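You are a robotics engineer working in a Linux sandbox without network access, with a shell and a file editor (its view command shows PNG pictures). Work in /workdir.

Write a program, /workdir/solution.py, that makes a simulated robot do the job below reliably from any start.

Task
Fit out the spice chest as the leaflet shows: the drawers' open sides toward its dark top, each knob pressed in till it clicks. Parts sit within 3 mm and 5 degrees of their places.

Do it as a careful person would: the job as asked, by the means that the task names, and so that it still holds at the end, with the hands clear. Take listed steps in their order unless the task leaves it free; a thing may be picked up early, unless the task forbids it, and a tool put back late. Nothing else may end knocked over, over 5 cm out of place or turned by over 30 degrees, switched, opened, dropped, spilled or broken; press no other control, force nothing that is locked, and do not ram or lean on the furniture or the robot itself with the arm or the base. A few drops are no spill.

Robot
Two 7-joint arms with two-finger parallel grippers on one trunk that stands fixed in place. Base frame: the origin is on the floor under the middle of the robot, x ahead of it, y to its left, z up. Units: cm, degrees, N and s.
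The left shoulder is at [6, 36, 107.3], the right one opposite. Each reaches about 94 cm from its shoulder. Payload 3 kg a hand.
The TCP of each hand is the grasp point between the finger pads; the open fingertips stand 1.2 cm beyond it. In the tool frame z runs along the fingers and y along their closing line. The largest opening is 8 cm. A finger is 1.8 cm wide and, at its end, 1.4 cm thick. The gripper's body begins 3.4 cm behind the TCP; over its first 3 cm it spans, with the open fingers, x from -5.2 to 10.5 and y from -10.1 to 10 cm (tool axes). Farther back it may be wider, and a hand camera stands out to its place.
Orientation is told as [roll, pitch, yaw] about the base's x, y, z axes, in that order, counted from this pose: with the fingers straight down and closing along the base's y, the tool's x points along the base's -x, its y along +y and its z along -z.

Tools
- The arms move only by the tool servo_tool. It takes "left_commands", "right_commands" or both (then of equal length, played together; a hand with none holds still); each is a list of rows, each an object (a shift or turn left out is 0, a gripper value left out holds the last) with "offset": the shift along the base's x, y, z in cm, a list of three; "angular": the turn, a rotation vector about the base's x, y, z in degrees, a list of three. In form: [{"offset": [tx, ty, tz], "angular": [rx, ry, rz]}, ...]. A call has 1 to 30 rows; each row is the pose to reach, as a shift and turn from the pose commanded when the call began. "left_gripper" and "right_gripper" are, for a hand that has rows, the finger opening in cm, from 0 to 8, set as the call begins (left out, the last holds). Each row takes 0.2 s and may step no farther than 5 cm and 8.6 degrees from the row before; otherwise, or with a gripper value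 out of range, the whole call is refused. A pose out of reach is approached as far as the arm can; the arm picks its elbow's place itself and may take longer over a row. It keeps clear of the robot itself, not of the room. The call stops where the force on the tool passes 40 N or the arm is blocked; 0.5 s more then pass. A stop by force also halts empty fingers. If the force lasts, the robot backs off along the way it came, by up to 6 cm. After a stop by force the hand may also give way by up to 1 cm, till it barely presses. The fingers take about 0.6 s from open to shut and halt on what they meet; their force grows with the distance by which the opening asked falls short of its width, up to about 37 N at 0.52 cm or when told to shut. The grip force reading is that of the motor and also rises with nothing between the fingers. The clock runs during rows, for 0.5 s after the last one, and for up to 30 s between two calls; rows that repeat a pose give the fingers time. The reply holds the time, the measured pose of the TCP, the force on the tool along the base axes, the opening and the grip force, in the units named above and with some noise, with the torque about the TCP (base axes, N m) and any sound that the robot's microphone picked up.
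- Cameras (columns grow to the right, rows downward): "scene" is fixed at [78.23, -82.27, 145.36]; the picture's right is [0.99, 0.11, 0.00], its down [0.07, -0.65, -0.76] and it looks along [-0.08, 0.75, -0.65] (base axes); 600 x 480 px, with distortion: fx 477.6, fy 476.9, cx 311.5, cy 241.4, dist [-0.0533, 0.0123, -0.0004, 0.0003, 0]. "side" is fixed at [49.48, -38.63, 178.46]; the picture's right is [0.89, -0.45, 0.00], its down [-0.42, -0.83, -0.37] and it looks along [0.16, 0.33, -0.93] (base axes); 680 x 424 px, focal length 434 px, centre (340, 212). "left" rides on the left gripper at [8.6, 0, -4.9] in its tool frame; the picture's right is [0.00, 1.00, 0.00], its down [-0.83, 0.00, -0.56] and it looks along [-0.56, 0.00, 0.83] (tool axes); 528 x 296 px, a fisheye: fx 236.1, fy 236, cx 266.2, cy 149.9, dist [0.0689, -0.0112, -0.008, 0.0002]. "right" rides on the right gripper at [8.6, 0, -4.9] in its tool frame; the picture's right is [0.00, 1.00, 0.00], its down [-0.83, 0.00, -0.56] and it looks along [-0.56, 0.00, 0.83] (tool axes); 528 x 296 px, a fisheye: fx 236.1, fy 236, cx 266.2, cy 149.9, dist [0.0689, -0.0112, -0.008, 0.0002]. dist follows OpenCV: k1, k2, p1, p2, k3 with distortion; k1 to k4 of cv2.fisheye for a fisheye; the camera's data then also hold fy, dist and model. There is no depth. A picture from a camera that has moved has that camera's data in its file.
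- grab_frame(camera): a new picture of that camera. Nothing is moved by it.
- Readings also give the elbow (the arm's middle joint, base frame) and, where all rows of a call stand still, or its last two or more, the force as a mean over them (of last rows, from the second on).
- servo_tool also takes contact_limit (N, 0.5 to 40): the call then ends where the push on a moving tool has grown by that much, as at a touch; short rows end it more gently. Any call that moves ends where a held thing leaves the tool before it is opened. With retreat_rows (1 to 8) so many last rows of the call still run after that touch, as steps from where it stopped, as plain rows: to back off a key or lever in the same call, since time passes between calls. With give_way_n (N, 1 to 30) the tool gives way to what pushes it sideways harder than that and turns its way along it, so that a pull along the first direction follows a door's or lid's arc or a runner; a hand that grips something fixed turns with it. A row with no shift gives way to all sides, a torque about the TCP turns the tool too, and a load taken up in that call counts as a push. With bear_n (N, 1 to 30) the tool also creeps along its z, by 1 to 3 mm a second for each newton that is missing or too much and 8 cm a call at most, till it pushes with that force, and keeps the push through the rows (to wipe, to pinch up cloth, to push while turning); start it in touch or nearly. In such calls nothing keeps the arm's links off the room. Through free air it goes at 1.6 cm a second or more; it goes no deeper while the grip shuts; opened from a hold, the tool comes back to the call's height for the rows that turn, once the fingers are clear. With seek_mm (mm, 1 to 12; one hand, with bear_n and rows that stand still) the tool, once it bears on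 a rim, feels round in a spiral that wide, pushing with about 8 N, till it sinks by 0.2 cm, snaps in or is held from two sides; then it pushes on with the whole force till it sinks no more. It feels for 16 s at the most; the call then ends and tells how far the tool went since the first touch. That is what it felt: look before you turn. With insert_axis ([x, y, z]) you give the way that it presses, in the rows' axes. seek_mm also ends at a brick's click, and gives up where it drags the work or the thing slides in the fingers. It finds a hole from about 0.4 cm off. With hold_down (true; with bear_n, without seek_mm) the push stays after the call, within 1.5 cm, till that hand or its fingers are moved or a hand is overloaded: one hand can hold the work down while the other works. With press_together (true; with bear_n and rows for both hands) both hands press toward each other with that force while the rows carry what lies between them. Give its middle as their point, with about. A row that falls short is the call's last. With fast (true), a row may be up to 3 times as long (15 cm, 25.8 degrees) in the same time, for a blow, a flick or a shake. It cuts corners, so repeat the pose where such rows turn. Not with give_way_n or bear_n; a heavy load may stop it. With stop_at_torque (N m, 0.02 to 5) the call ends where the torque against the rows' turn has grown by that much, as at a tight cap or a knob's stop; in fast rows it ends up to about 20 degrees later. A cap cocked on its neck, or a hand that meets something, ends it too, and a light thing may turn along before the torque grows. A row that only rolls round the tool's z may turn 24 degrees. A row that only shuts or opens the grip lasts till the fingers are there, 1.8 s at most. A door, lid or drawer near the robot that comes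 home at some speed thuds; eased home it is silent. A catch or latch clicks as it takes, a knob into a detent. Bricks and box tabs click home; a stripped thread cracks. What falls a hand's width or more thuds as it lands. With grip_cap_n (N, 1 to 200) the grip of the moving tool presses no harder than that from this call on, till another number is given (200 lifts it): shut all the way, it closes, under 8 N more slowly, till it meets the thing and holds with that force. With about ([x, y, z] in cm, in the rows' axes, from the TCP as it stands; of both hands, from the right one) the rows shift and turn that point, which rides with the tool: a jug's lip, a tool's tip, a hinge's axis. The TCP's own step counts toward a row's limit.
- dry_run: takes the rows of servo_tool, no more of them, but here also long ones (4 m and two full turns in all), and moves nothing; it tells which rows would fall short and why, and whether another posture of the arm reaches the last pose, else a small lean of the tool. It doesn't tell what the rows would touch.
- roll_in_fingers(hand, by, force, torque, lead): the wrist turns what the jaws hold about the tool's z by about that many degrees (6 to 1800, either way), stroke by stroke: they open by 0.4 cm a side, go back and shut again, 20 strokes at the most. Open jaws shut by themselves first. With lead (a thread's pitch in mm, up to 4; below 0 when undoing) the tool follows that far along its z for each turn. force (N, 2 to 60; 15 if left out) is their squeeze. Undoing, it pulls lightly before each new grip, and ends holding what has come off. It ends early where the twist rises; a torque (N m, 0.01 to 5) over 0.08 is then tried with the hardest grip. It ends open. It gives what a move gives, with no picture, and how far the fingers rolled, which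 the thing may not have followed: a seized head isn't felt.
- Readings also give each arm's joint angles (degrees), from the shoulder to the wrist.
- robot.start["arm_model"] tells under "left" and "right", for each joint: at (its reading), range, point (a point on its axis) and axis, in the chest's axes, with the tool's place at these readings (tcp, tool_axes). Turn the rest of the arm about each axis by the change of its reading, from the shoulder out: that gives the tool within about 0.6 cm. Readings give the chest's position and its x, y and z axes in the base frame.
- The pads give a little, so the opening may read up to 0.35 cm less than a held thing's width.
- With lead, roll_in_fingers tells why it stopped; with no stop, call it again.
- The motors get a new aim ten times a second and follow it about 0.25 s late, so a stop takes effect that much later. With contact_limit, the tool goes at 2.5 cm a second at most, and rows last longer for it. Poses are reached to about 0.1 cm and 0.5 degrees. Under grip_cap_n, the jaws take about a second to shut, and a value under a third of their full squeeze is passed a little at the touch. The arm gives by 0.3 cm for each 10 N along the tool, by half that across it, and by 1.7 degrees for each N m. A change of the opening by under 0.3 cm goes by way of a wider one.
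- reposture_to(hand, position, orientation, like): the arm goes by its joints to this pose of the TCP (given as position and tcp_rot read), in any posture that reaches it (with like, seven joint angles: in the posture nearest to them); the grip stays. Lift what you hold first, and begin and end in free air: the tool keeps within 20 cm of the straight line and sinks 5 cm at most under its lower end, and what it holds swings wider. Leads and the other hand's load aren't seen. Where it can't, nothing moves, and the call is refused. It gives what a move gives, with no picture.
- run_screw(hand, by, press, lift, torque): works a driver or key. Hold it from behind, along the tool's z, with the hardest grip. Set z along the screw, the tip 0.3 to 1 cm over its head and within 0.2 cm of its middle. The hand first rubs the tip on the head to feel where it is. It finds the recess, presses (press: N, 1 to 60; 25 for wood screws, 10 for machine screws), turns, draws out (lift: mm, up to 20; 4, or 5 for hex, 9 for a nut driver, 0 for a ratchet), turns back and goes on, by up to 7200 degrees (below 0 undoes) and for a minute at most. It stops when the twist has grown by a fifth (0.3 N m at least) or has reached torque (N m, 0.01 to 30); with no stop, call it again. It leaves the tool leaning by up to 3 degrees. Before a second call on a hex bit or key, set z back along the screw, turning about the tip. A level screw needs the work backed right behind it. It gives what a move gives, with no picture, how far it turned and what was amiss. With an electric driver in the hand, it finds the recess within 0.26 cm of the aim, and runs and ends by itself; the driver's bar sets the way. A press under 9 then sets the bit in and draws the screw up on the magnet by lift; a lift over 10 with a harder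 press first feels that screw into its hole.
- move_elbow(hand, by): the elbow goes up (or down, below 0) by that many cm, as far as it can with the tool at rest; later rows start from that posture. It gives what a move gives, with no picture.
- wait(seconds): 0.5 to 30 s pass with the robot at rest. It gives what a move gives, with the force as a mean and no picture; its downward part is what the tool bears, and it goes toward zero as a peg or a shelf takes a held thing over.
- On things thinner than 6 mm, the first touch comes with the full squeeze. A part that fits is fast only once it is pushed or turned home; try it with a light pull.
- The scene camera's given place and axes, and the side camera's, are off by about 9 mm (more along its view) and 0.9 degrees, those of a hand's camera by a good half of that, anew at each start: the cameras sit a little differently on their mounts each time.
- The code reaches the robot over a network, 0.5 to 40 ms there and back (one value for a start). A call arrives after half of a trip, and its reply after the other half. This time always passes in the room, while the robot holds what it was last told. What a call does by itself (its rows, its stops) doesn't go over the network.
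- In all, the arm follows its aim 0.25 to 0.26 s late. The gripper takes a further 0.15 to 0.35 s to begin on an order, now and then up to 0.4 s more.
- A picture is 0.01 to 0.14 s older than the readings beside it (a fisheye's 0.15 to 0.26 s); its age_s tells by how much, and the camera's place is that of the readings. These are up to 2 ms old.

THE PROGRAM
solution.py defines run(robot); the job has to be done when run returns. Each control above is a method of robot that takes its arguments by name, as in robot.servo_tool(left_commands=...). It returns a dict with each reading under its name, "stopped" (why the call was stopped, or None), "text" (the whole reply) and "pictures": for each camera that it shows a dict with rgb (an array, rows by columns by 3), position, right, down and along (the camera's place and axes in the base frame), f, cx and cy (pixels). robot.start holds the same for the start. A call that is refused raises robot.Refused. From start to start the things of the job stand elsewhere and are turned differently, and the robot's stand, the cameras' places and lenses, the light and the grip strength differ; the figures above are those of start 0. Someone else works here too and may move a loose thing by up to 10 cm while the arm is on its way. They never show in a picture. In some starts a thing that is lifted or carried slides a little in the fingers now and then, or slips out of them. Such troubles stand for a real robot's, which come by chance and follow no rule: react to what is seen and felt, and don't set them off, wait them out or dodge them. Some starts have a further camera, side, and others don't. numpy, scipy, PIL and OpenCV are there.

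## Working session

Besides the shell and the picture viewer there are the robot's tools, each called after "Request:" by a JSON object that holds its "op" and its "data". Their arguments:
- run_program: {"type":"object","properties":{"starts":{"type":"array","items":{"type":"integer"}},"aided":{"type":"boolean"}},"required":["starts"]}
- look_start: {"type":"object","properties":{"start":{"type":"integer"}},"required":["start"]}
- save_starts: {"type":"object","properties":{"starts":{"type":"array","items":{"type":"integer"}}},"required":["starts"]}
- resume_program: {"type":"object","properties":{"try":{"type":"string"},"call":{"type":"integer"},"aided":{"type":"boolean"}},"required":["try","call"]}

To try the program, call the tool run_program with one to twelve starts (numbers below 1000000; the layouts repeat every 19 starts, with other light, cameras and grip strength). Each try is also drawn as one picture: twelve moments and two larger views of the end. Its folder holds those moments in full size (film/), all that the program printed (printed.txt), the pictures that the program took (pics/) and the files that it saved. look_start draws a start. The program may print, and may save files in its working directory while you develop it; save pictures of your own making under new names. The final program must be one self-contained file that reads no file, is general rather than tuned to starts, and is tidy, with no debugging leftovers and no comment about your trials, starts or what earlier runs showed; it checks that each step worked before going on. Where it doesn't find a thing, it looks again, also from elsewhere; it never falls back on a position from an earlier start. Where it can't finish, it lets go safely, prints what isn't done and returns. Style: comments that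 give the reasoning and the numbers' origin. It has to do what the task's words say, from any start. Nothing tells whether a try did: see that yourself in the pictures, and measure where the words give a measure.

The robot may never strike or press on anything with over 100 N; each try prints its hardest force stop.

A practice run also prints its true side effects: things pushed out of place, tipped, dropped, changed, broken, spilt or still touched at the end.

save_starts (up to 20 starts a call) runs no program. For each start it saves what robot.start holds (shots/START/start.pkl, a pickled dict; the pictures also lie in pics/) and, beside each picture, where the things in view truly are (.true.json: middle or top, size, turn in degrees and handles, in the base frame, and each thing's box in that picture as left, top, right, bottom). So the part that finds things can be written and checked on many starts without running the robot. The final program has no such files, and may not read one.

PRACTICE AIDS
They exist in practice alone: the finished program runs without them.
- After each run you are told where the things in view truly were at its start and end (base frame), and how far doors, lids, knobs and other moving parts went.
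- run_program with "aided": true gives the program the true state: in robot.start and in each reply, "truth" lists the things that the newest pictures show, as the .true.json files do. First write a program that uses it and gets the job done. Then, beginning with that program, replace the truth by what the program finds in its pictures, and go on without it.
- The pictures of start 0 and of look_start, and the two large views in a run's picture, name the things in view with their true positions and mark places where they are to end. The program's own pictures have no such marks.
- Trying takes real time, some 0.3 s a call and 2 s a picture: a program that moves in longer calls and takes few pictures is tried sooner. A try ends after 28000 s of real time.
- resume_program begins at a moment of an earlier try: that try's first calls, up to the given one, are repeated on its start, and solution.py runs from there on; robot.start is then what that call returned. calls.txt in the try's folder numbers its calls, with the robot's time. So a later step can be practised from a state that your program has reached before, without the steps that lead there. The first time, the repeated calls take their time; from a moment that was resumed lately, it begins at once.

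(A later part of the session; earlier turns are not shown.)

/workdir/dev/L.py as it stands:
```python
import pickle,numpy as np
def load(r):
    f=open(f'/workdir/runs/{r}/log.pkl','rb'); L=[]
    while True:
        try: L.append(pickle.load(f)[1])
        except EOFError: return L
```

View /workdir/runs/027_start109/film.png

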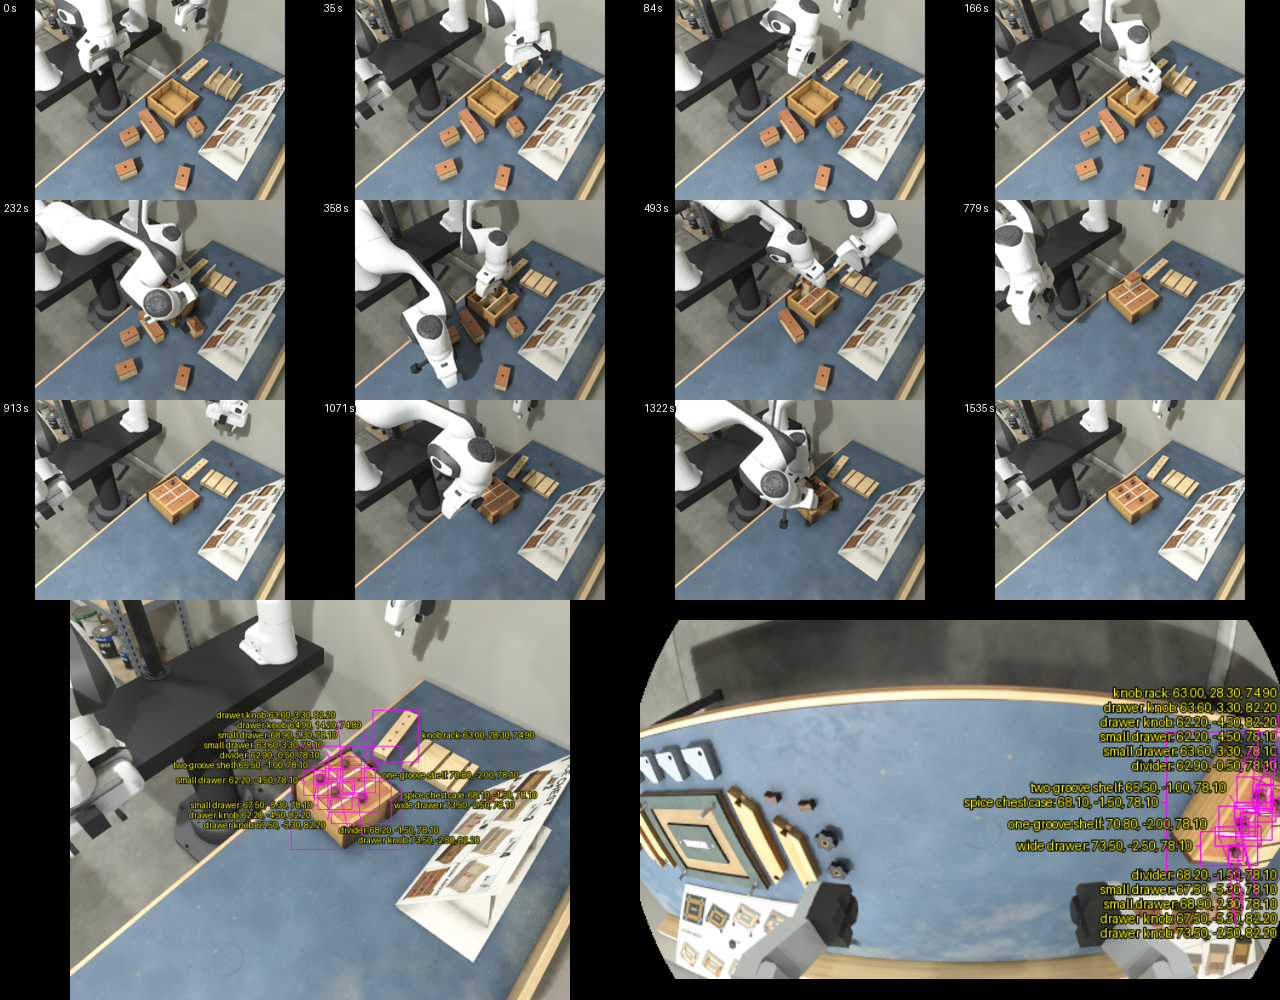

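```bash
cd /workdir && ls runs/027_start109 runs/027_start109/pics | head -30; cat src/80_job.py
```

```text
runs/027_start109:
calls.txt
film
film.png
pics
printed.txt
solution.py

runs/027_start109/pics:
000_left.json
000_left.png
000_right.json
000_right.png
000_scene.json
000_scene.png
000_side.json
000_side.png
004_left.json
004_left.png
010_left.json
010_left.png
017_left.json
017_left.png
024_left.json
024_left.png
036_left.json
036_left.png
043_left.json
043_left.png
048_left.json
# ---------------------------------------------------------------------------------------------
# The job
# ---------------------------------------------------------------------------------------------
TOUCH = 2.5  # N; five times the force reading's noise, and too little to push the case away
HOVER = 6.5  # above a thing that is to be touched: a part that sticks in its opening stands that high
# How a part may lie in the fingers (tool axes): the pads leave it free only to slide and pivot between them.
PLAY = np.array([0.3, 0.05, 0.3, 0.3, 3.0, 0.3])
ASKEW = np.array([0.3, 0.15, 0.3, 6.0, 3.0, 1.3])  # if it has jammed between them
# Ever wider searches for a held part: its play, a pivot to begin with, the spans of align(), and
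# by how much the result has to be better for that.
SEARCHES = ([(PLAY, 0, (), 0.0), (PLAY, 0, (0.9, 0, 0.9, 0, 9, 0), 0.05), (ASKEW, 0, (0.9, 0, 0.9, 9, 9, 0), 0.1)]
            + [(PLAY, pivot, (1.8, 0, 1.8, 0, 9, 0), 0.18) for pivot in (0, -17, 17, -34, 34, -51, 51, -68, 68)])
GAUGED = 0.5  # share of a held part's edges that show; where it is rightly gauged, 0.6 and more do


def spare_of(kind):
    """How far above its seat a part may be let go, where the fingers have no room to follow it."""
    return 0.15 if kind == 'knob' else 2.8


class Job(Station):
    """Every action is planned anew from what is known, so that the work goes on after any mishap."""

    def __init__(self, robot):
        super().__init__(robot)
        self.drawn = np.zeros(3)  # how far the rest has been drawn from its place
        self.failed = collections.Counter()  # how often each means of regrasping has failed with each part

    def loose(self, kind):
        return [thing for thing in self.all(kind) if not thing.host]

    def seats(self, part):
        return [self.case.pose @ place @ turn for place in self.vacant(part.kind) for turn in part.symmetries()]

    def holds(self, things):
        holders = [hand for hand in self.hands if hand.held in things]
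        return [Holds(hand, thing, self.obstacles(thing)) for thing in things for hand in holders or self.hands
                if hand.held in (thing, None) and (hand.held or not holders) and not thing.lost]

    # -----------------------------------------------------------------------------------------
    # Taking and leaving
    # -----------------------------------------------------------------------------------------
    def grasp(self, plan):
        hand, thing = plan.hand, plan.thing
        self.clear_for(hand, [thing.pose @ plan.pick])
        self.travel(hand, backed_off(thing.pose @ plan.pick, 7), opening_for(plan.width))
        hand.failures.append(thing.pose @ plan.pick)  # until it has worked
        self.expect(thing, [hand.look()])
        arrived = self.reach(plan, backed_off)
        # It may have been moved while the hand came down.
        views = [hand.look()]
        gone = self.confirm(thing, views) < 0.6 * DOUBTED[thing.kind] and support(thing, views, self.scene)[1] > 15
        astray = np.linalg.norm((thing.pose @ plan.pick - hand.tool)[:3, 3]) > 1.0
        self.pinch(plan, arrived and not astray and not gone, backed_off)

    def reach(self, plan, off):
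        """Bring the open fingers round a thing, from the side that `off` leads to.  Tells whether
        nothing stopped them."""
        hand, pick = plan.hand, plan.thing.pose @ plan.pick
        hand.settle(off(pick, 2.6))
        hand.move(pick, pace=0.1, contact_limit=5)
        return np.linalg.norm((pick - hand.tool)[:3, 3]) < 0.4

    def pinch(self, plan, ready, off):
        """Shut the fingers if they are ready, and withdraw unless they then have the thing."""
        hand, thing = plan.hand, plan.thing
        if ready:
            hand.set_opening(0)
            if abs(hand.opening - plan.width + 0.05) < 0.3:
                hand.held, hand.hold, hand.width = thing, inverse(plan.grip), hand.opening
                hand.failures.pop()
                return
            hand.set_opening(opening_for(plan.width))
        hand.move(off(hand.aim, 5))
        raise Mishap(f'the fingers did not get the {thing.kind}', thing.middle)

    def take(self, plan):
        if not plan.hand.held:
            self.grasp(plan)
            self.lift(plan.hand)

    def lift(self, hand):
        hand.move(shifted(hand.aim, 2.5 * UP), pace=0.15)

    def release(self, hand, off=backed_off, distance=3):
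        hand.held = None
        hand.set_opening(opening_for(hand.width))
        hand.move(off(hand.aim, distance), pace=0.3)

    def watch(self, hand, lowest):
        """Bring the other hand's camera to where it sees the held part's broad side, since the hand's
        own camera sees it only edge on.  Tells whether it got to such a place."""
        part, watcher = hand.held, hand.other
        corners = to_local(hand.tool, part.middle + np.minimum(0.8 * (part.corners - part.middle), [9, 9, -0.4]))
        target = np.r_[part.middle[:2], part.corners[:, 2].min()]
        boxes = hand_boxes(hand.opening) + [[-0.3] * 3, [0.3] * 3]
        shown = np.array([1 - behind(boxes, eye, corners).mean() for eye in to_local(hand.tool, EYES + target)])
        merits = 2 * shown * np.abs(unit(EYES) @ hand.tool[:3, 1]) - 0.01 * np.linalg.norm(EYES, axis=1)
        busy = hand.solids([shifted(hand.tool, UP), lowest]).reshape(-1, 5, 3)
        cost, tool = viewpoint(watcher, target, merits, np.concatenate([busy, self.walls]))
        arrived = cost < 0 and bool(self.way(watcher, tool, 8.0)) and self.tries(self.travel, watcher, tool, 8.0)
        if gaps(watcher.solids(), busy)[0] < 1.0:  # the arm picks its elbow's place itself
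            self.park(watcher, False)
            return False
        return arrived

    def gauge(self, hand, watched, hosts=()):
        """Measure how the part lies in the fingers, in the same pictures as what it is to go into."""
        part, views = hand.held, [hand.look()]
        if watched:
            views.append(hand.other.look())
            views[1].slack = 5 * SHAKE  # the arms do not agree with each other as well as each with itself
        if hosts:
            self.expect(self.case, views)
        start, trials = [thing.pose for thing in (part, *hosts)], []
        for play, pivot, spans, doubt in SEARCHES:
            if len(trials) > 1 and max(merit for merit, _ in trials) > GAUGED:
                break
            for thing, frame in zip((part, *hosts), start):
                thing.pose = frame
            part.pose = hand.tool @ pose(turn=(0, pivot, 0)) @ hand.hold
            if spans:
                align(Freedom(part, hand.tool, play), views, self.scene, spans)
            freedoms = [sliding(host, 0.3, 1) if host is self.case else sliding(host, 0.1, 0.5) for host in hosts]
            fit([Freedom(part, hand.tool, play)] + freedoms, views, self.scene, (3, 2, 1.2, 1.0))
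            trials.append((support(part, views, self.scene)[0] - doubt, [thing.pose for thing in (part, *hosts)]))
        merit, frames = max(trials, key=lambda trial: trial[0])
        for thing, frame in zip((part, *hosts), frames):
            thing.pose = frame
            if thing.host:
                thing.place = inverse(thing.host.pose) @ frame
        self.carry_along()
        hand.hold = inverse(hand.tool) @ part.pose
        if 'drawer' in part.kind and merit > GAUGED:
            read_faces(part, views, self.scene)
            if part.signs[0] > part.signs[1]:
                part.turn_round()
                hand.hold = inverse(hand.tool) @ part.pose
                raise Mishap(f'the {part.kind} is the other way round')
        if np.linalg.norm(turn_between(start[0], part.pose)) > 14:  # the hand may have no room to make up for it
            raise Mishap(f'the {part.kind} has turned in the fingers')
        return merit

    def put_down(self, hand, goal):
        part, hand.held.place = hand.held, None
        self.clear_for(hand, [goal @ inverse(hand.hold)])
        self.travel(hand, shifted(goal, 2 * UP) @ inverse(hand.hold))
        self.gauge(hand, self.watch(hand, goal @ inverse(hand.hold)))
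        hand.settle(shifted(goal, 0.5 * UP) @ inverse(hand.hold))
        hand.creep(1.5, TOUCH)
        if part.middle[2] - to_world(goal, part.centre)[2] > 0.6:
            hand.failures.append(hand.tool)
            self.lift(hand)
            raise Mishap(f'something is under the {part.kind}', part.middle)
        self.release(hand, distance=7)
        part.pose = goal
        self.expect(part, [hand.look()])

    # -----------------------------------------------------------------------------------------
    # Fitting
    # -----------------------------------------------------------------------------------------
    def insert(self, hand, place):
        """Fit the held part, whose seat is `place` in the case's frame."""
        part, entry = hand.held, entry_of(hand.held.kind)
        host, part.place, hand.clicked = self.case, place, False
        if part.kind == 'knob':
            host = min(self.all('small drawer', 'wide drawer'), key=lambda drawer: np.linalg.norm((drawer.place - place)[:3, 3]))
            place = inverse(host.place) @ place
            place[:2, 3] = 0

        def tool_at(height):
            return shifted(host.pose @ place @ inverse(hand.hold), height * UP)

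        def height():
            return part.pose[2, 3] + (part.pose[2, :3] @ part.centre) - Thing(part.kind, host.pose @ place).middle[2]

        hosts = list(dict.fromkeys([self.case, host]))
        self.clear_for(hand, [tool_at(0)])
        self.travel(hand, tool_at(entry + 2))
        watched = self.watch(hand, tool_at(0))
        for attempt in range(4):
            self.gauge(hand, watched, hosts)
            hand.settle(tool_at(entry + 0.3))
            if self.enter(hand, entry, height, attempt) and self.lower(hand, watched, hosts, tool_at, height):
                break
            hand.move(shifted(hand.aim, (entry + 2 - height()) * UP), pace=0.2)
        else:
            hand.failures.append(tool_at(spare_of(part.kind)))
            raise Mishap(f'the {part.kind} does not go in', self.case.middle)
        self.release(hand)
        part.host, part.place = self.case, inverse(self.case.pose) @ host.pose @ place
        self.carry_along()
        self.press(hand, part)

    def enter(self, hand, entry, height, attempt):
        """Start the part in its opening.  Where it meets a rim, feel for the opening."""
        kind = hand.held.kind
        bite = min(0.9, entry - 0.15)
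        if not hand.creep(0.3 + bite, TOUCH) or height() < entry - 0.6:
            return True
        if kind == 'knob' or kind == 'divider' and attempt:
            hand.play([hand.aim], bear_n=4, seek_mm=4, insert_axis=[0, 0, -1])
        else:
            # Along the part's length is where the gauging is least sure.
            along, across = hand.held.pose[:3, :2].T
            phase = np.linspace(0, 2 * np.pi, 25)[1:]
            hand.play([shifted(hand.aim, 0.3 * np.sin(angle) * along + 0.08 * attempt * np.sin(4 * angle) * across)
                       for angle in phase], bear_n=3)
        return height() < entry - 0.6

    def lower(self, hand, watched, hosts, tool_at, height):
        """Take a started part down as far as the fingers have room.  Tells whether it got there."""
        part = hand.held
        if part.kind == 'knob':
            hand.creep(max(0.1, height() + 0.3), 8)
            return height() < 0.3
        # One end may have stayed on the rim, with the part pivoting in the fingers.
        self.gauge(hand, watched, hosts)
        if height() > DEPTH - 0.5 or np.linalg.norm(turn_between(hand.tool, tool_at(0))) > 2:
            return False
        heights = np.arange(0, spare_of(part.kind) + 0.1, 0.2)
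        room = gaps(arm_solids(hand.side, np.array([tool_at(h) for h in heights]), opening_for(hand.width)), self.obstacles())
        lowest = heights[np.argmax(np.r_[room[:-1] > 0.1, True])]
        hand.move(shifted(hand.aim, min(0.0, lowest - height()) * UP), pace=0.08, contact_limit=7)
        return height() < lowest + 1.0

    def hover(self, points, obstacles):
        """Bring shut fingers over the first of the points, turned so that they could touch all of them.
        Returns the hand, or None."""
        tools = np.array([shifted(POKES, point + 0.6 * UP) for point in points])
        options = []
        for hand in self.hands:
            above = shifted(tools[0], HOVER * UP)
            costs = strain(hand.side, above) + hand.reluctance(above) + np.mean([poking(hand, row, obstacles) for row in tools], axis=0)
            options.append((costs.min(), hand, tools[:, costs.argmin()]))
        cost, hand, path = min(options, key=lambda option: option[0])
        if np.isinf(cost):
            return None
        self.clear_for(hand, path)
        self.travel(hand, shifted(path[0], HOVER * UP), 0.0)
        return hand

    def press(self, hand, part):
        """Press a part home with the shut fingertips, which also feel whether it is all the way down."""
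        top = part.corners[:, 2].max()
        tips = solids(hand_boxes(0.0)[FINGERS], hand.tool)
        under = hand.tool[2, 3] - (tips[:, 3, 2] - (np.abs(tips[:, :3, 2]) * tips[:, 4]).sum(axis=1)).min()
        target = hand.tool.copy()
        target[:3, 3] = np.r_[part.middle[:2] - FINGERTIP * hand.tool[:2, 2], top + under]
        hand.set_opening(0)
        hand.move(shifted(target, max(2.5, hand.aim[2, 3] - target[2, 3]) * UP))
        hand.move(shifted(target, 0.4 * UP), pace=0.08, contact_limit=6)
        for force in (8, 20):
            touched = hand.creep(hand.tool[2, 3] - target[2, 3] + 0.7, force)
            proud = hand.tool[2, 3] - target[2, 3]  # at home it is within 0.1 of nothing
            if not touched or proud < 0.18 and (hand.clicked or part.kind != 'knob'):
                break
        hand.move(shifted(hand.aim, 4 * UP))
        part.home = bool(touched) and -0.5 < proud < 0.28
        if not part.home:
            part.host, part.place, part.lost = None, None, True
            raise Mishap(f'the {part.kind} is not felt at home', part.middle)

    # -----------------------------------------------------------------------------------------
    # Making room
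    # -----------------------------------------------------------------------------------------
    def stands(self, holds, rank, reserved):
        """Poses in which a part could be left, with their costs: spot by spot, the best first."""
        part = holds[0].thing
        spots = np.array([[x, y, TABLE] for x in range(58, 82, 2) for y in range(-48, 49, 2)], float)
< truncated lines 302-372 >
...art that is in its way.  Tells whether
        anything was done."""
        shifts = np.array([[x, y, 0] for x in np.arange(-16, 9.0) for y in np.arange(-16, 17.0)])
        length = np.linalg.norm(shifts, axis=1)
        limit = np.where(length > 0, STRETCH - 1.0, STRETCH - 0.4)  # once it is slid, leave room for error
        costs = 0.06 * length + 0.3 * (length > 0) + 9 * (base.corners[:, 0].min() + shifts[:, 0] < self.front + 2) * (shifts[:, 0] < 0)
        for side, points in needs.items():
            costs += 2 * np.maximum(0, upright_stretch(side, np.array(points)[:, None] + shifts).max(axis=0) - limit)
        if base is self.rest:  # it is no part of the chest, so it has to end within 5 cm of where it stood
            astray = np.linalg.norm(self.drawn + shifts, axis=1)
            costs += (astray > 4.3) * (0.5 + 0.1 * astray)
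        ends = solids(base.bounds, shifted(np.tile(base.pose, (len(shifts), 1, 1)), shifts))
        costs += 9 * (gaps(ends, reserved) < 0.5)
        order = np.flatnonzero(costs <= costs[length == 0])
        sweeps = np.repeat(ends[order], 9, axis=1)
        sweeps[:, :, 3] -= np.linspace(0, 1, 9)[:, None] * shifts[order, None]
        riders = [thing for thing in self.standing if base is self.rest and self.rests(thing)]
        blocking = {}
        for thing in self.standing:
            if thing is not base and thing not in riders and not thing.lost:
                shape, now = solids_of([thing]), gaps(ends[length == 0], solids_of([thing]))[0]
                # Beside the case there must also be room for the hand that is to take it.
                room = {'knob': 4.2, 'small drawer': 2.6, 'wide drawer': 2.6}.get(thing.kind, 1) if base is self.case else 0.5
                blocking[thing] = (gaps(sweeps, shape) < min(0.7, now - 0.05)) | (gaps(ends[order], shape, 5.0) < min(room, now - 0.05))
                costs[order] += blocking[thing] * (1.0 if thing.kind in STEPS and thing.kind not in BOARDS else 99)
        for k in np.argsort(costs[order])[:40]:
            if length[order[k]] == 0:
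                break
            blockers = [thing for thing in blocking if blocking[thing][k]]
            if any(self.set_aside(thing, sweeps[k]) for thing in blockers):
                return True
            if not blockers and self.slide(base, riders, shifts[order[k]]):
                return True
        return False

    def rests(self, thing):
        """Whether it is a board that stands in the rest."""
        return thing.kind in BOARDS and abs(thing.corners[:, 2].min() - TABLE - REST_FLOOR) < 0.3 and abs(thing.pose[2, 2]) > 0.99

    def slide(self, base, riders, shift):
        """Draw the case by a wall, or the rest by a board in it, along the bench."""
        plans = []
        for handle in riders or [base]:
            others = self.obstacles(handle)
            for hand in self.hands:
                holds = Holds(hand, handle, others)
                holds.obstacles = self.obstacles(base, *riders, fitted=base is not self.case)
                # The less the pull turns it, the better the grip holds.
                lever = np.cross((handle.pose @ holds.grips)[:, :3, 3] - base.middle, unit(shift))[:, 2]
                holds.costs = holds.costs + 0.15 * np.abs(lever) + 0.5 * (handle.kind == 'divider')
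                plans.append(None if hand.held else holds.best([shifted(handle.pose, shift)]))
        plan = cheapest(plans)
        if not plan:
            return False
        hand = plan.hand
        self.clear_for(hand, [plan.goal @ plan.grip])
        self.grasp(plan)
        goal = shifted(hand.aim, shift)
        start, before = plan.thing.pose, {thing: thing.pose for thing in [base] + riders}
        try:
            hand.move(goal, pace=0.1, contact_limit=15)
        finally:
            shift = (plan.thing.pose - start)[:3, 3] * [1, 1, 0]
            self.drawn += shift * (base is self.rest)
            for thing, frame in before.items():
                thing.pose = shifted(frame, shift)
            self.carry_along()
            if hand.held:
                self.release(hand)
        self.review(base.middle)
        return True

    def case_needs(self):
        """For each side, the places still to be filled with boards or drawers that lie nearer to that arm."""
        needs = collections.defaultdict(list)
        for kind in list(STEPS)[:-1]:
            middles = [thing.middle for thing in self.loose(kind) if not thing.lost]
            if middles:
                side = 'left' if np.mean(middles, axis=0)[1] > 0 else 'right'
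                needs[side] += [to_world(self.case.pose, place[:3, 3] + (DEPTH + 4) * UP) for place in self.vacant(kind)]
        return needs

    def uncover(self, part):
        """Move something that keeps the hands from gripping or touching a part.  Tells whether anything
        was done."""
        fixed = np.concatenate([solids_of(self.all('rest', 'rack')), self.walls])
        movable = [thing for thing in self.standing if thing is not part and not thing.lost and thing.kind not in ('rest', 'rack')]
        trouble = [5 if thing.kind in BOARDS else 3 for thing in movable]
        options = []
        for hand in self.hands:
            holds, touches = Holds(hand, part, fixed), shifted(POKES, part.top + 0.6 * UP)
            costs = np.r_[holds.costs, 5 + poking(hand, touches, fixed)]
            arms = arm_solids(hand.side, np.concatenate([part.pose @ holds.picks, touches]),
                              np.r_[opening_for(holds.widths), np.zeros(len(touches))])[np.isfinite(costs)]
            blocks = np.array([gaps(arms, solids_of([thing]), 0.1) < 0 for thing in movable]).T
            options += zip(costs[np.isfinite(costs)] + blocks @ trouble, arms, map(tuple, blocks))
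        tried = set()
        for _, arm, blocked in sorted(options, key=lambda option: option[0]):
            if blocked not in tried and len(tried) < 4 and any(blocked):
                tried.add(blocked)
                for thing in itertools.compress(movable, blocked):
                    if self.make_way(thing, {}, grown(arm, 1.5)) if thing is self.case else self.set_aside(thing, arm, 1):
                        return True
        return False

    def way_out(self, part):
        """Shifts that lead a part round the other things to a place where a hand can grip it from above."""
        steps = np.arange(-24, 25, 2.0)
        shifts, here = np.dstack(np.meshgrid(steps, steps, [0], indexing='ij')), (len(steps) // 2,) * 2
        others = np.concatenate([self.obstacles(part), solids(self.case.bounds, self.case.pose)])

        def everywhere(frame):
            return shifted(np.tile(frame, (len(steps) ** 2, 1, 1)), shifts.reshape(-1, 3))

        bedded, ends = part.bedded()[0], []
        grips, widths, costs = grips_of(part.kind)
        tools = bedded @ grips
        costs = costs + np.where(gaps(solids(hand_boxes(widths), tools), BENCH_TOP) > 0.05, (posture('left', tools)[2] / 25) ** 2, np.inf)
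        for k, side in itertools.product(np.argsort(costs)[:6], SHOULDER):
            ends.append(strain(side, everywhere(tools[k])) + crowding(side, everywhere(tools[k]), np.full(len(steps) ** 2, widths[k]),
                                                                      grown(others, 0.7)))
        room, gap = (gaps(solids(part.bounds, everywhere(frame)), others) for frame in (bedded, shifted(part.pose, 0.3 * UP)))
        ends, gap = np.where(room > 0.5, np.min(ends, axis=0), np.inf).reshape(shifts.shape[:2]), gap.reshape(shifts.shape[:2])
        tolls = 0.3 + 3 * np.maximum(0, min(0.3, gap[here]) - gap) ** 2  # it may brush past things, but not go through them
        tolls[part.corners[:, 0].min() + shifts[..., 0] < min(self.front + 3, part.corners[:, 0].min())] = np.inf
        costs, ends[here] = ends, np.inf
        for _ in range(2 * len(steps)):
            costs = np.minimum(ends, ndimage.minimum_filter(costs + tolls, 3, mode='constant', cval=np.inf))
        cells = [here]
        while costs[cells[-1]] < min(ends[cells[-1]], 20):
            near = [cell for cell in np.ndindex(costs.shape) if np.abs(np.subtract(cell, cells[-1])).max() == 1]
            cells.append(min(near, key=lambda cell: costs[cell] + tolls[cell] + 1e-3 * np.hypot(*np.subtract(cell, cells[-1]))))
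        return shifts[tuple(np.transpose(cells))]

    def drag(self, part):
        """Draw a part that offers no grip into the open, with the fingertips resting on it.  Tells
        whether there was a way to."""
        shifts = [] if self.rests(part) else self.way_out(part)
        for count in range(len(shifts), 1, -1):
            hand = self.hover(part.top + shifts[:count], self.obstacles(part))
            if hand:
                hand.move(shifted(hand.aim, -(HOVER - 1.2) * UP), pace=0.15, contact_limit=4)
                hand.creep(2.5, TOUCH)
                rows = hand.route([shifted(hand.aim, shift) for shift in shifts[1:count]], 0.3, hand.aim)
                hand.play(rows[:30], bear_n=3)
                part.pose, part.lost = shifted(part.pose, (hand.tool[:3, 3] - part.top) * [1, 1, 0]), True
                hand.move(shifted(hand.aim, 5 * UP))
                self.review(part.middle)
                return True
        return False

    # -----------------------------------------------------------------------------------------
    # The steps
    # -----------------------------------------------------------------------------------------
    def fit_one(self, parts):
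        """Take one of the parts to a place of its kind, if a single grip does for that."""
        kind = parts[0].kind
        plan = cheapest(hold.best(self.seats(parts[0]), spare=spare_of(kind), most_lean=46 if kind == 'knob' else 32) for hold in self.holds(parts))
        if plan:
            place = inverse(self.case.pose) @ plan.goal
            self.take(plan)
            self.insert(plan.hand, place)
        return bool(plan)

    def stand_up(self, part):
        return self.set_aside(part, ranks=1)

    def regrasp(self, part):
        """Make a part easier to fit, by the first means that there is.  One that has failed twice goes
        to the end of the list.  Tells whether there was any."""
        means = [self.stand_up, self.hand_over, self.set_aside]
        if not any(hand.held for hand in self.hands):  # what stands would fall over if it were dragged
            means += [self.uncover, self.drag] if part.upright else [self.drag, self.uncover]
        for way in sorted(means, key=lambda way: self.failed[way, part] // 2):
            self.failed[way, part] += 1  # until it has worked
            done = way(part)
            self.failed[way, part] -= 1
            if done:
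                return True
        return False

    def advance(self, kind):
        """Do the next thing that brings a part of this kind nearer to its place."""
        held = [hand.held for hand in self.hands if hand.held]
        for part in self.all(kind):
            if part.host and not part.home and not held:
                hand = self.hover([np.r_[part.middle[:2], part.corners[:, 2].max()]], self.obstacles(fitted=False))
                if not hand:
                    raise Mishap(f'no finger gets to the {kind}', part.middle)
                self.press(hand, part)
                return
        over_case = solids(self.case.bounds + [[1, 1, 0], [-1, -1, 9]], self.case.pose)
        strays = [thing for thing in self.standing
                  if thing.kind in STEPS and not thing.lost and gaps(solids_of([thing])[None], over_case)[0] < 0]
        parts = held or strays or [thing for thing in self.loose(kind) if not thing.lost]
        if self.case.lost or not parts:
            raise Mishap(f'the {"case" if self.case.lost else kind} is not to be seen', self.case.middle)
        # One that has fallen is the hardest to fit, so it gets the first choice of places.
        fallen = [part for part in parts if not part.upright]
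        if not (held or strays or fallen):
            tops = [part.middle + (part.half[2] + 1) * UP for part in parts if self.rests(part)]
            if (self.make_way(self.case, self.case_needs())
                    or tops and self.make_way(self.rest, {'left' if tops[0][1] > 0 else 'right': tops})):
                return
        for group in (fallen, parts):
            due = [part for part in group if part.kind == kind]
            if due and self.fit_one(due) or any(map(self.regrasp, group)):
                return
        raise Mishap(f'no grip gets the {parts[0].kind} to its place', parts[0].middle)

    def inspect(self):
        """Look the finished chest over.  A knob that is not seen in its place is felt for again."""
        views = self.look_round(self.case.middle, (140, 220))
        self.expect(self.case, views)
        for knob in self.all('knob'):
            knob.home = rating(knob, views, self.scene) > DOUBTED['knob']

    def work(self):
        """Go on until all is fitted, or until too many actions or mishaps have not got one more part in."""
        place, inspected, most, actions, mishaps = None, False, 0, 0, 0
        while actions < 25 and mishaps < 8:
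            undone = [kind for kind in STEPS for part in self.all(kind) if not part.home]
            if len(self.things) - len(undone) > most:
                most, actions, mishaps = len(self.things) - len(undone), 0, 0
            actions += 1
            try:
                if self.front is None:
                    self.survey()
                elif place is not None:
                    self.review(place)
                elif undone:
                    self.advance(undone[0])
                elif not inspected:
                    self.inspect()
                    inspected = True
                else:
                    return
                place = None
            except Mishap as mishap:
                print(f'Trouble: {mishap}.')
                place, mishaps = mishap.place, mishaps + 1

    def finish(self):
        """Leave nothing in the hands and the hands clear, and tell how things stand."""
        for hand in self.hands:
            if hand.held:
                self.tries(self.set_aside, hand.held)
            if hand.held:  # let it down where it is, until it rests on something
                self.tries(lambda: hand.move(shifted(hand.aim, (TABLE - hand.held.corners[:, 2].min()) * UP),
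                                             pace=0.1, contact_limit=4))
                self.tries(self.release, hand)
        for hand in self.hands:
            if not self.tries(self.park, hand):
                self.tries(hand.move, raised(hand.side, hand.aim, 100))
        undone = [part.kind for part in self.all(*STEPS) if not part.home]
        print('Not fitted: ' + ', '.join(undone) + '.' if undone else 'The chest is fitted out.')


def run(robot):
    job = Job(robot)
    try:
        job.work()
    finally:
        job.finish()
```

```bash
cd /workdir && head -c 1500 runs/027_start109/calls.txt; echo; cat dev/dbg.py; cat dev/lg.sh dev/ev.sh dev/rp.py dev/show.py
```

```text
1 2.2 s servo_tool
2 3.9 s servo_tool
3 4.9 s wait
4 4.9 s grab_frame
5 6.3 s servo_tool
6 7.6 s servo_tool
7 8.9 s servo_tool
8 9.9 s wait
9 10.0 s grab_frame
10 11.3 s servo_tool
11 12.7 s servo_tool
12 14.3 s servo_tool
13 15.1 s servo_tool
14 16.1 s wait
15 16.1 s grab_frame
16 17.7 s servo_tool
17 19.0 s servo_tool
18 20.3 s servo_tool
19 21.2 s servo_tool
20 22.2 s wait
21 22.3 s grab_frame
22 23.6 s servo_tool
23 24.4 s move_elbow
24 25.8 s servo_tool
25 26.6 s move_elbow
26 28.0 s servo_tool
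27 29.1 s move_elbow
28 30.0 s servo_tool
29 30.8 s move_elbow
30 31.8 s wait
31 31.8 s grab_frame
32 33.2 s servo_tool
33 34.0 s move_elbow
34 35.1 s servo_tool
35 36.3 s move_elbow
36 37.3 s wait
37 37.3 s grab_frame
38 40.1 s servo_tool
39 41.6 s servo_tool
40 42.6 s wait
41 42.6 s grab_frame
42 46.0 s servo_tool
43 47.0 s wait
44 47.0 s grab_frame
45 49.4 s servo_tool
46 50.9 s servo_tool
47 51.9 s wait
48 51.9 s grab_frame
49 54.9 s servo_tool
50 55.9 s wait
51 55.9 s grab_frame
52 59.3 s servo_tool
53 60.3 s wait
54 60.3 s grab_frame
55 64.0 s servo_tool
56 65.0 s wait
57 65.0 s grab_frame
58 68.4 s servo_tool
59 69.5 s move_elbow
60 70.5 s wait
61 70.5 s grab_frame
62 72.5 s servo_tool
63 73.6 s move_elbow
64 74.6 s wait
65 74.6 s grab_frame
66 78.2 s servo_tool
67 78.9 s servo_tool
68 79.9 s wait
69 80.0 s grab_frame
70 83.4 s servo_tool
71 84.2 s move_elbow
72 85.3 s wait
73 85.3 s grab_frame
74 88.4 s servo_tool
75 120.3 s servo_tool
76 121.5 s move_elbow
77 123.1 s serv
# ---- development helpers
import pickle, time, traceback, os, resource
np.set_printoptions(precision=2,suppress=True,linewidth=200,legacy='1.25')
LOG=open('log.txt','w')
def log(*a): print(*a,file=LOG,flush=True)
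KIND={'spice chest case':'case','one-groove shelf':'lower shelf','two-groove shelf':'upper shelf','divider':'divider','small drawer':'small drawer','wide drawer':'wide drawer','drawer knob':'knob','knob rack':'rack','shelf rest':'rest'}
class Spy:
    def __init__(s,r): s.r=r; s.start=r.start; s.Refused=r.Refused; s.last=r.start; s.n=0; s.np=0; s.f=open('log.pkl','wb'); s.truth=[]
    def __getattr__(s,name):
        def f(**k):
            out=getattr(s.r,name)(**k); s.n+=1
            if name=='grab_frame':
                p={a:b for a,b in out['pictures'][k['camera']].items() if a!='rgb'}; s.truth=out.get('truth',[])
                s.dump('pic',dict(n=s.n,i=s.np,side=k['camera'],read={a:b for a,b in s.last.items() if a not in('pictures','truth')},pic=p,truth=s.truth,state=state()))
                log(f'#{s.n} pic {s.np}',k['camera']); s.np+=1
            elif name=='dry_run': log(f'#{s.n} dry',out['text'][:300])
            else:
                s.last=out
                hs=[h for h in('left','right') if h+'_commands' in k or k.get('hand')==h]; k={a:b for a,b in k.items() if a!='hand'}
                ex=[l[:150] for l in out['text'].split('\n') if not l.startswith(('hardest','stops so','left_','right_','chest','time','left joints','right joints'))]
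                for h in hs:
                    log(f"#{s.n} {out['time']:.1f} {h[0]} n{len(k.get(h+'_commands',[]))}",{a[-7:]:(round(b,1) if isinstance(b,float) else b) for a,b in k.items() if 'commands' not in a} or '',np.array(out[h+'_position']),np.array(out[h+'_tcp_rot']),'F',np.array(out[h+'_force']),'o',out[h+'_opening'],*(['ELBOW',out['left_elbow']] if out['left_elbow'][1]>42 else []),ex or '')
            return out
        return f
    def dump(s,*a): pickle.dump(a,s.f); s.f.flush()
JOB=SPY=None
def state():
    if JOB is None: return None
    return dict(things=[(t.kind,t.pose.copy(),t.lost,t.signs.copy(),t.place if t.host else None) for t in JOB.things],drawn=JOB.drawn.copy(),front=JOB.front,walls=JOB.walls,
      hands={h.side:dict(mount=h.camera.mount.copy(),bench=h.camera.bench,held=JOB.things.index(h.held) if h.held else None,hold=h.hold,width=h.width) for h in JOB.hands})
def six(T): return np.r_[T[:3,3],turn_between(np.eye(4),T)]
def brief(a):
    if isinstance(a,Thing): return f'{a.kind}@{a.middle.round(1)}'
    if isinstance(a,Hand): return a.side
    if isinstance(a,Plan): return f'{a.hand.side} {brief(a.thing)} cost {a.cost:.1f} w {a.width:.1f} at {(a.thing.pose@a.pick)[:3,3]} {tool_angles(a.hand.side,a.thing.pose@a.pick).round()}'
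    if isinstance(a,np.ndarray): return str(a[:3,3]) if a.shape==(4,4) else str(a) if a.size<7 else ''
    if isinstance(a,(float,np.floating)): return f'{a:.2f}'
    if isinstance(a,(bool,np.bool_,int,str)): return str(a)
    return ''
def trace(cls,name,before=False):
    f=getattr(cls,name)
    def g(s,*a,**k):
        if before: log('>>',name,*map(brief,a))
        p=a[0].pose if a and isinstance(a[0],Thing) else None
        h=a[0].hold if name=='gauge' else None; c=s.case.pose
        try: r=f(s,*a,**k)
        except Mishap as m:
            if not hasattr(m,'told'): m.told=1; log('!! MISHAP',name,m,m.place)
            raise
        x=''
        if p is not None: x=f'moved {(a[0].pose-p)[:2,3]} {wrapped(yaw_of(a[0].pose)-yaw_of(p)):.1f}'
        if h is not None:
            t=a[0].held; d=np.r_[to_world(a[0].hold,t.centre)-to_world(h,t.centre),turn_between(h,a[0].hold)]
            x=f'hold {d} case {(s.case.pose-c)[:2,3]} {wrapped(yaw_of(s.case.pose)-yaw_of(c)):.1f} in case {six(inverse(s.case.pose)@t.pose)[:3]}'
        if not before or r is not None: log('<<',name,*([] if before else map(brief,a)),'=',brief(r),x)
        return r
    setattr(cls,name,g)
for n in ('hand_over','grasp','insert','put_down','review','slide','uncover','drag','advance','inspect'): trace(Job,n,True)
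for n in ('confirm','gauge','press','watch','enter','lower'): trace(Job,n)
def stock(tag):
    log('STOCK',tag,*[f"{''.join(w[0] for w in t.kind.split())}{'?' if t.lost else ''}({t.middle[0]:.1f},{t.middle[1]:.1f},{yaw_of(t.pose):.0f}{'' if tilt_of(t.pose)<1 else ',t%d'%tilt_of(t.pose)}){t.signs.round() if t.signs.any() else ''}" for t in JOB.standing])
_tf=Job.tell_faces
def tf(s,v): _tf(s,v); stock('')
Job.tell_faces=tf
def run(robot):
    global JOB,SPY
    SPY=Spy(robot); JOB=Job(SPY)
    try: prepare(JOB); JOB.work()
    except Exception: log(traceback.format_exc()); print('CRASH',traceback.format_exc()[-300:])
    try: JOB.finish()
    except Exception: log(traceback.format_exc()); print('CRASH',traceback.format_exc()[-300:])
    log('END',[t.kind for t in JOB.all(*STEPS) if not t.host],'cpu',round(time.process_time()),'MB',resource.getrusage(0).ru_maxrss//1024)
START=int(os.getcwd().split('start')[-1])
def prepare(j): pass
def restore(j,run,pic):
    f=open(f'/workdir/runs/{run}/log.pkl','rb')
    while True:
        k,p=pickle.load(f)
        if k=='pic' and p['i']==pic: break
    st=p['state']; j.front,j.walls,j.drawn=st['front'],walls_at(st['walls'][1,3,1]-st['walls'][1,4,1]),st['drawn']
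    for t,(k,T,lost,signs,place) in zip(j.things,st['things']):
        t.pose,t.lost,t.signs,t.place=T,lost,signs,place; t.host=j.case if place is not None else None; t.home=place is not None
    for h in j.hands:
        d=st['hands'][h.side]; h.camera.mount[:]=d['mount']; h.camera.bench=d['bench']; h.hold,h.width=d['hold'],d['width']; h.held=None if d['held'] is None else j.things[d['held']]
#!/bin/bash
# lg.sh run pattern before after
grep -v " pic " /workdir/runs/$1/log.txt | sed "s/'hardest press[^']*',* *//; s/'stops so far[^']*',* *//; s/the force on the tool changed.*/touch/; s/ \[\]$//; s/  */ /g; s/\[ /[/g; s/ \]/]/g" | grep -B$3 -A$4 -m${5:-1} -E -- "$2" | cut -c1-${W:-190}
#!/bin/bash
# ev.sh run pattern before after : events only
grep -E "^>>|MISHAP|INJECT|^<< (confirm|press|enter|lower)" /workdir/runs/$1/log.txt | sed 's/  */ /g; s/\[ /[/g; s/ \]/]/g' | grep -v "^<< ${SKIP:-confirm}" | grep -B$3 -A$4 -m${5:-1} -E -- "$2" | cut -c1-${W:-150}
exec(open('/workdir/dev/lib.py').read()); exec(open('/workdir/dev/L.py').read())
def replay(r,extra=False):
    L=load(r); P=[p for p in L if 'n' in p]
    fs=sorted((f for f in glob.glob(f'/workdir/runs/{r}/pics/*.png') if not os.path.basename(f).startswith('000')),key=lambda f:int(os.path.basename(f).split('_')[0]))
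    for p,f in zip(P,fs[len(fs)-len(P):]): p['file']=f; assert p['side'] in f
    return (P,[p for p in L if 'n' not in p]) if extra else P
def view_at(p,st=None):
    st=st or p['state']; h=p['side']; o='left' if h=='right' else 'right'; R=p['read']
    c=Camera(); c.mount[:]=st['hands'][h]['mount']; c.bench=st['hands'][h]['bench']
    pic=dict(p['pic'],rgb=cv2.imread(p['file'])[...,::-1])
    return View(pic,c,(tool_of(R,h),R[h+'_opening']),(tool_of(R,o),R[o+'_opening']))
def things_at(st):
    out=[]
    for k,T,lost,signs,place in st['things']:
        t=Thing(k,T); t.lost=lost; t.signs=signs.copy(); t.place=place; out.append(t)
    for t in out:
        if t.place is not None: t.host=out[0]
    return out
# show.py run pic[,pic..] [x y z half]: pictures with the believed things drawn in
exec(open('/workdir/dev/rp.py').read())
P={p['i']:p for p in replay(sys.argv[1])}; ims=[]
def crop(v,c,size=400,half=13):
    z=unit(c-v.eye); x=unit(np.cross(z,UP+[1e-3,0,0])); y=np.cross(z,x); g=np.linspace(-half,half,size)
    return v.colours(v.pixels(c+g[None,:,None]*x+g[:,None,None]*y)).astype(np.uint8)[...,::-1].copy()
for i in map(int,sys.argv[2].split(',')):
    v=view_at(P[i]); th=[t for t in things_at(P[i]['state']) if not t.lost]
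    ims.append(crop(v,np.array(sys.argv[3:6],float),half=float(sys.argv[6])) if len(sys.argv)>3 else draw(v,th))
sheet(ims,'a.png',min(len(ims),3 if len(sys.argv)>3 else 2))
```

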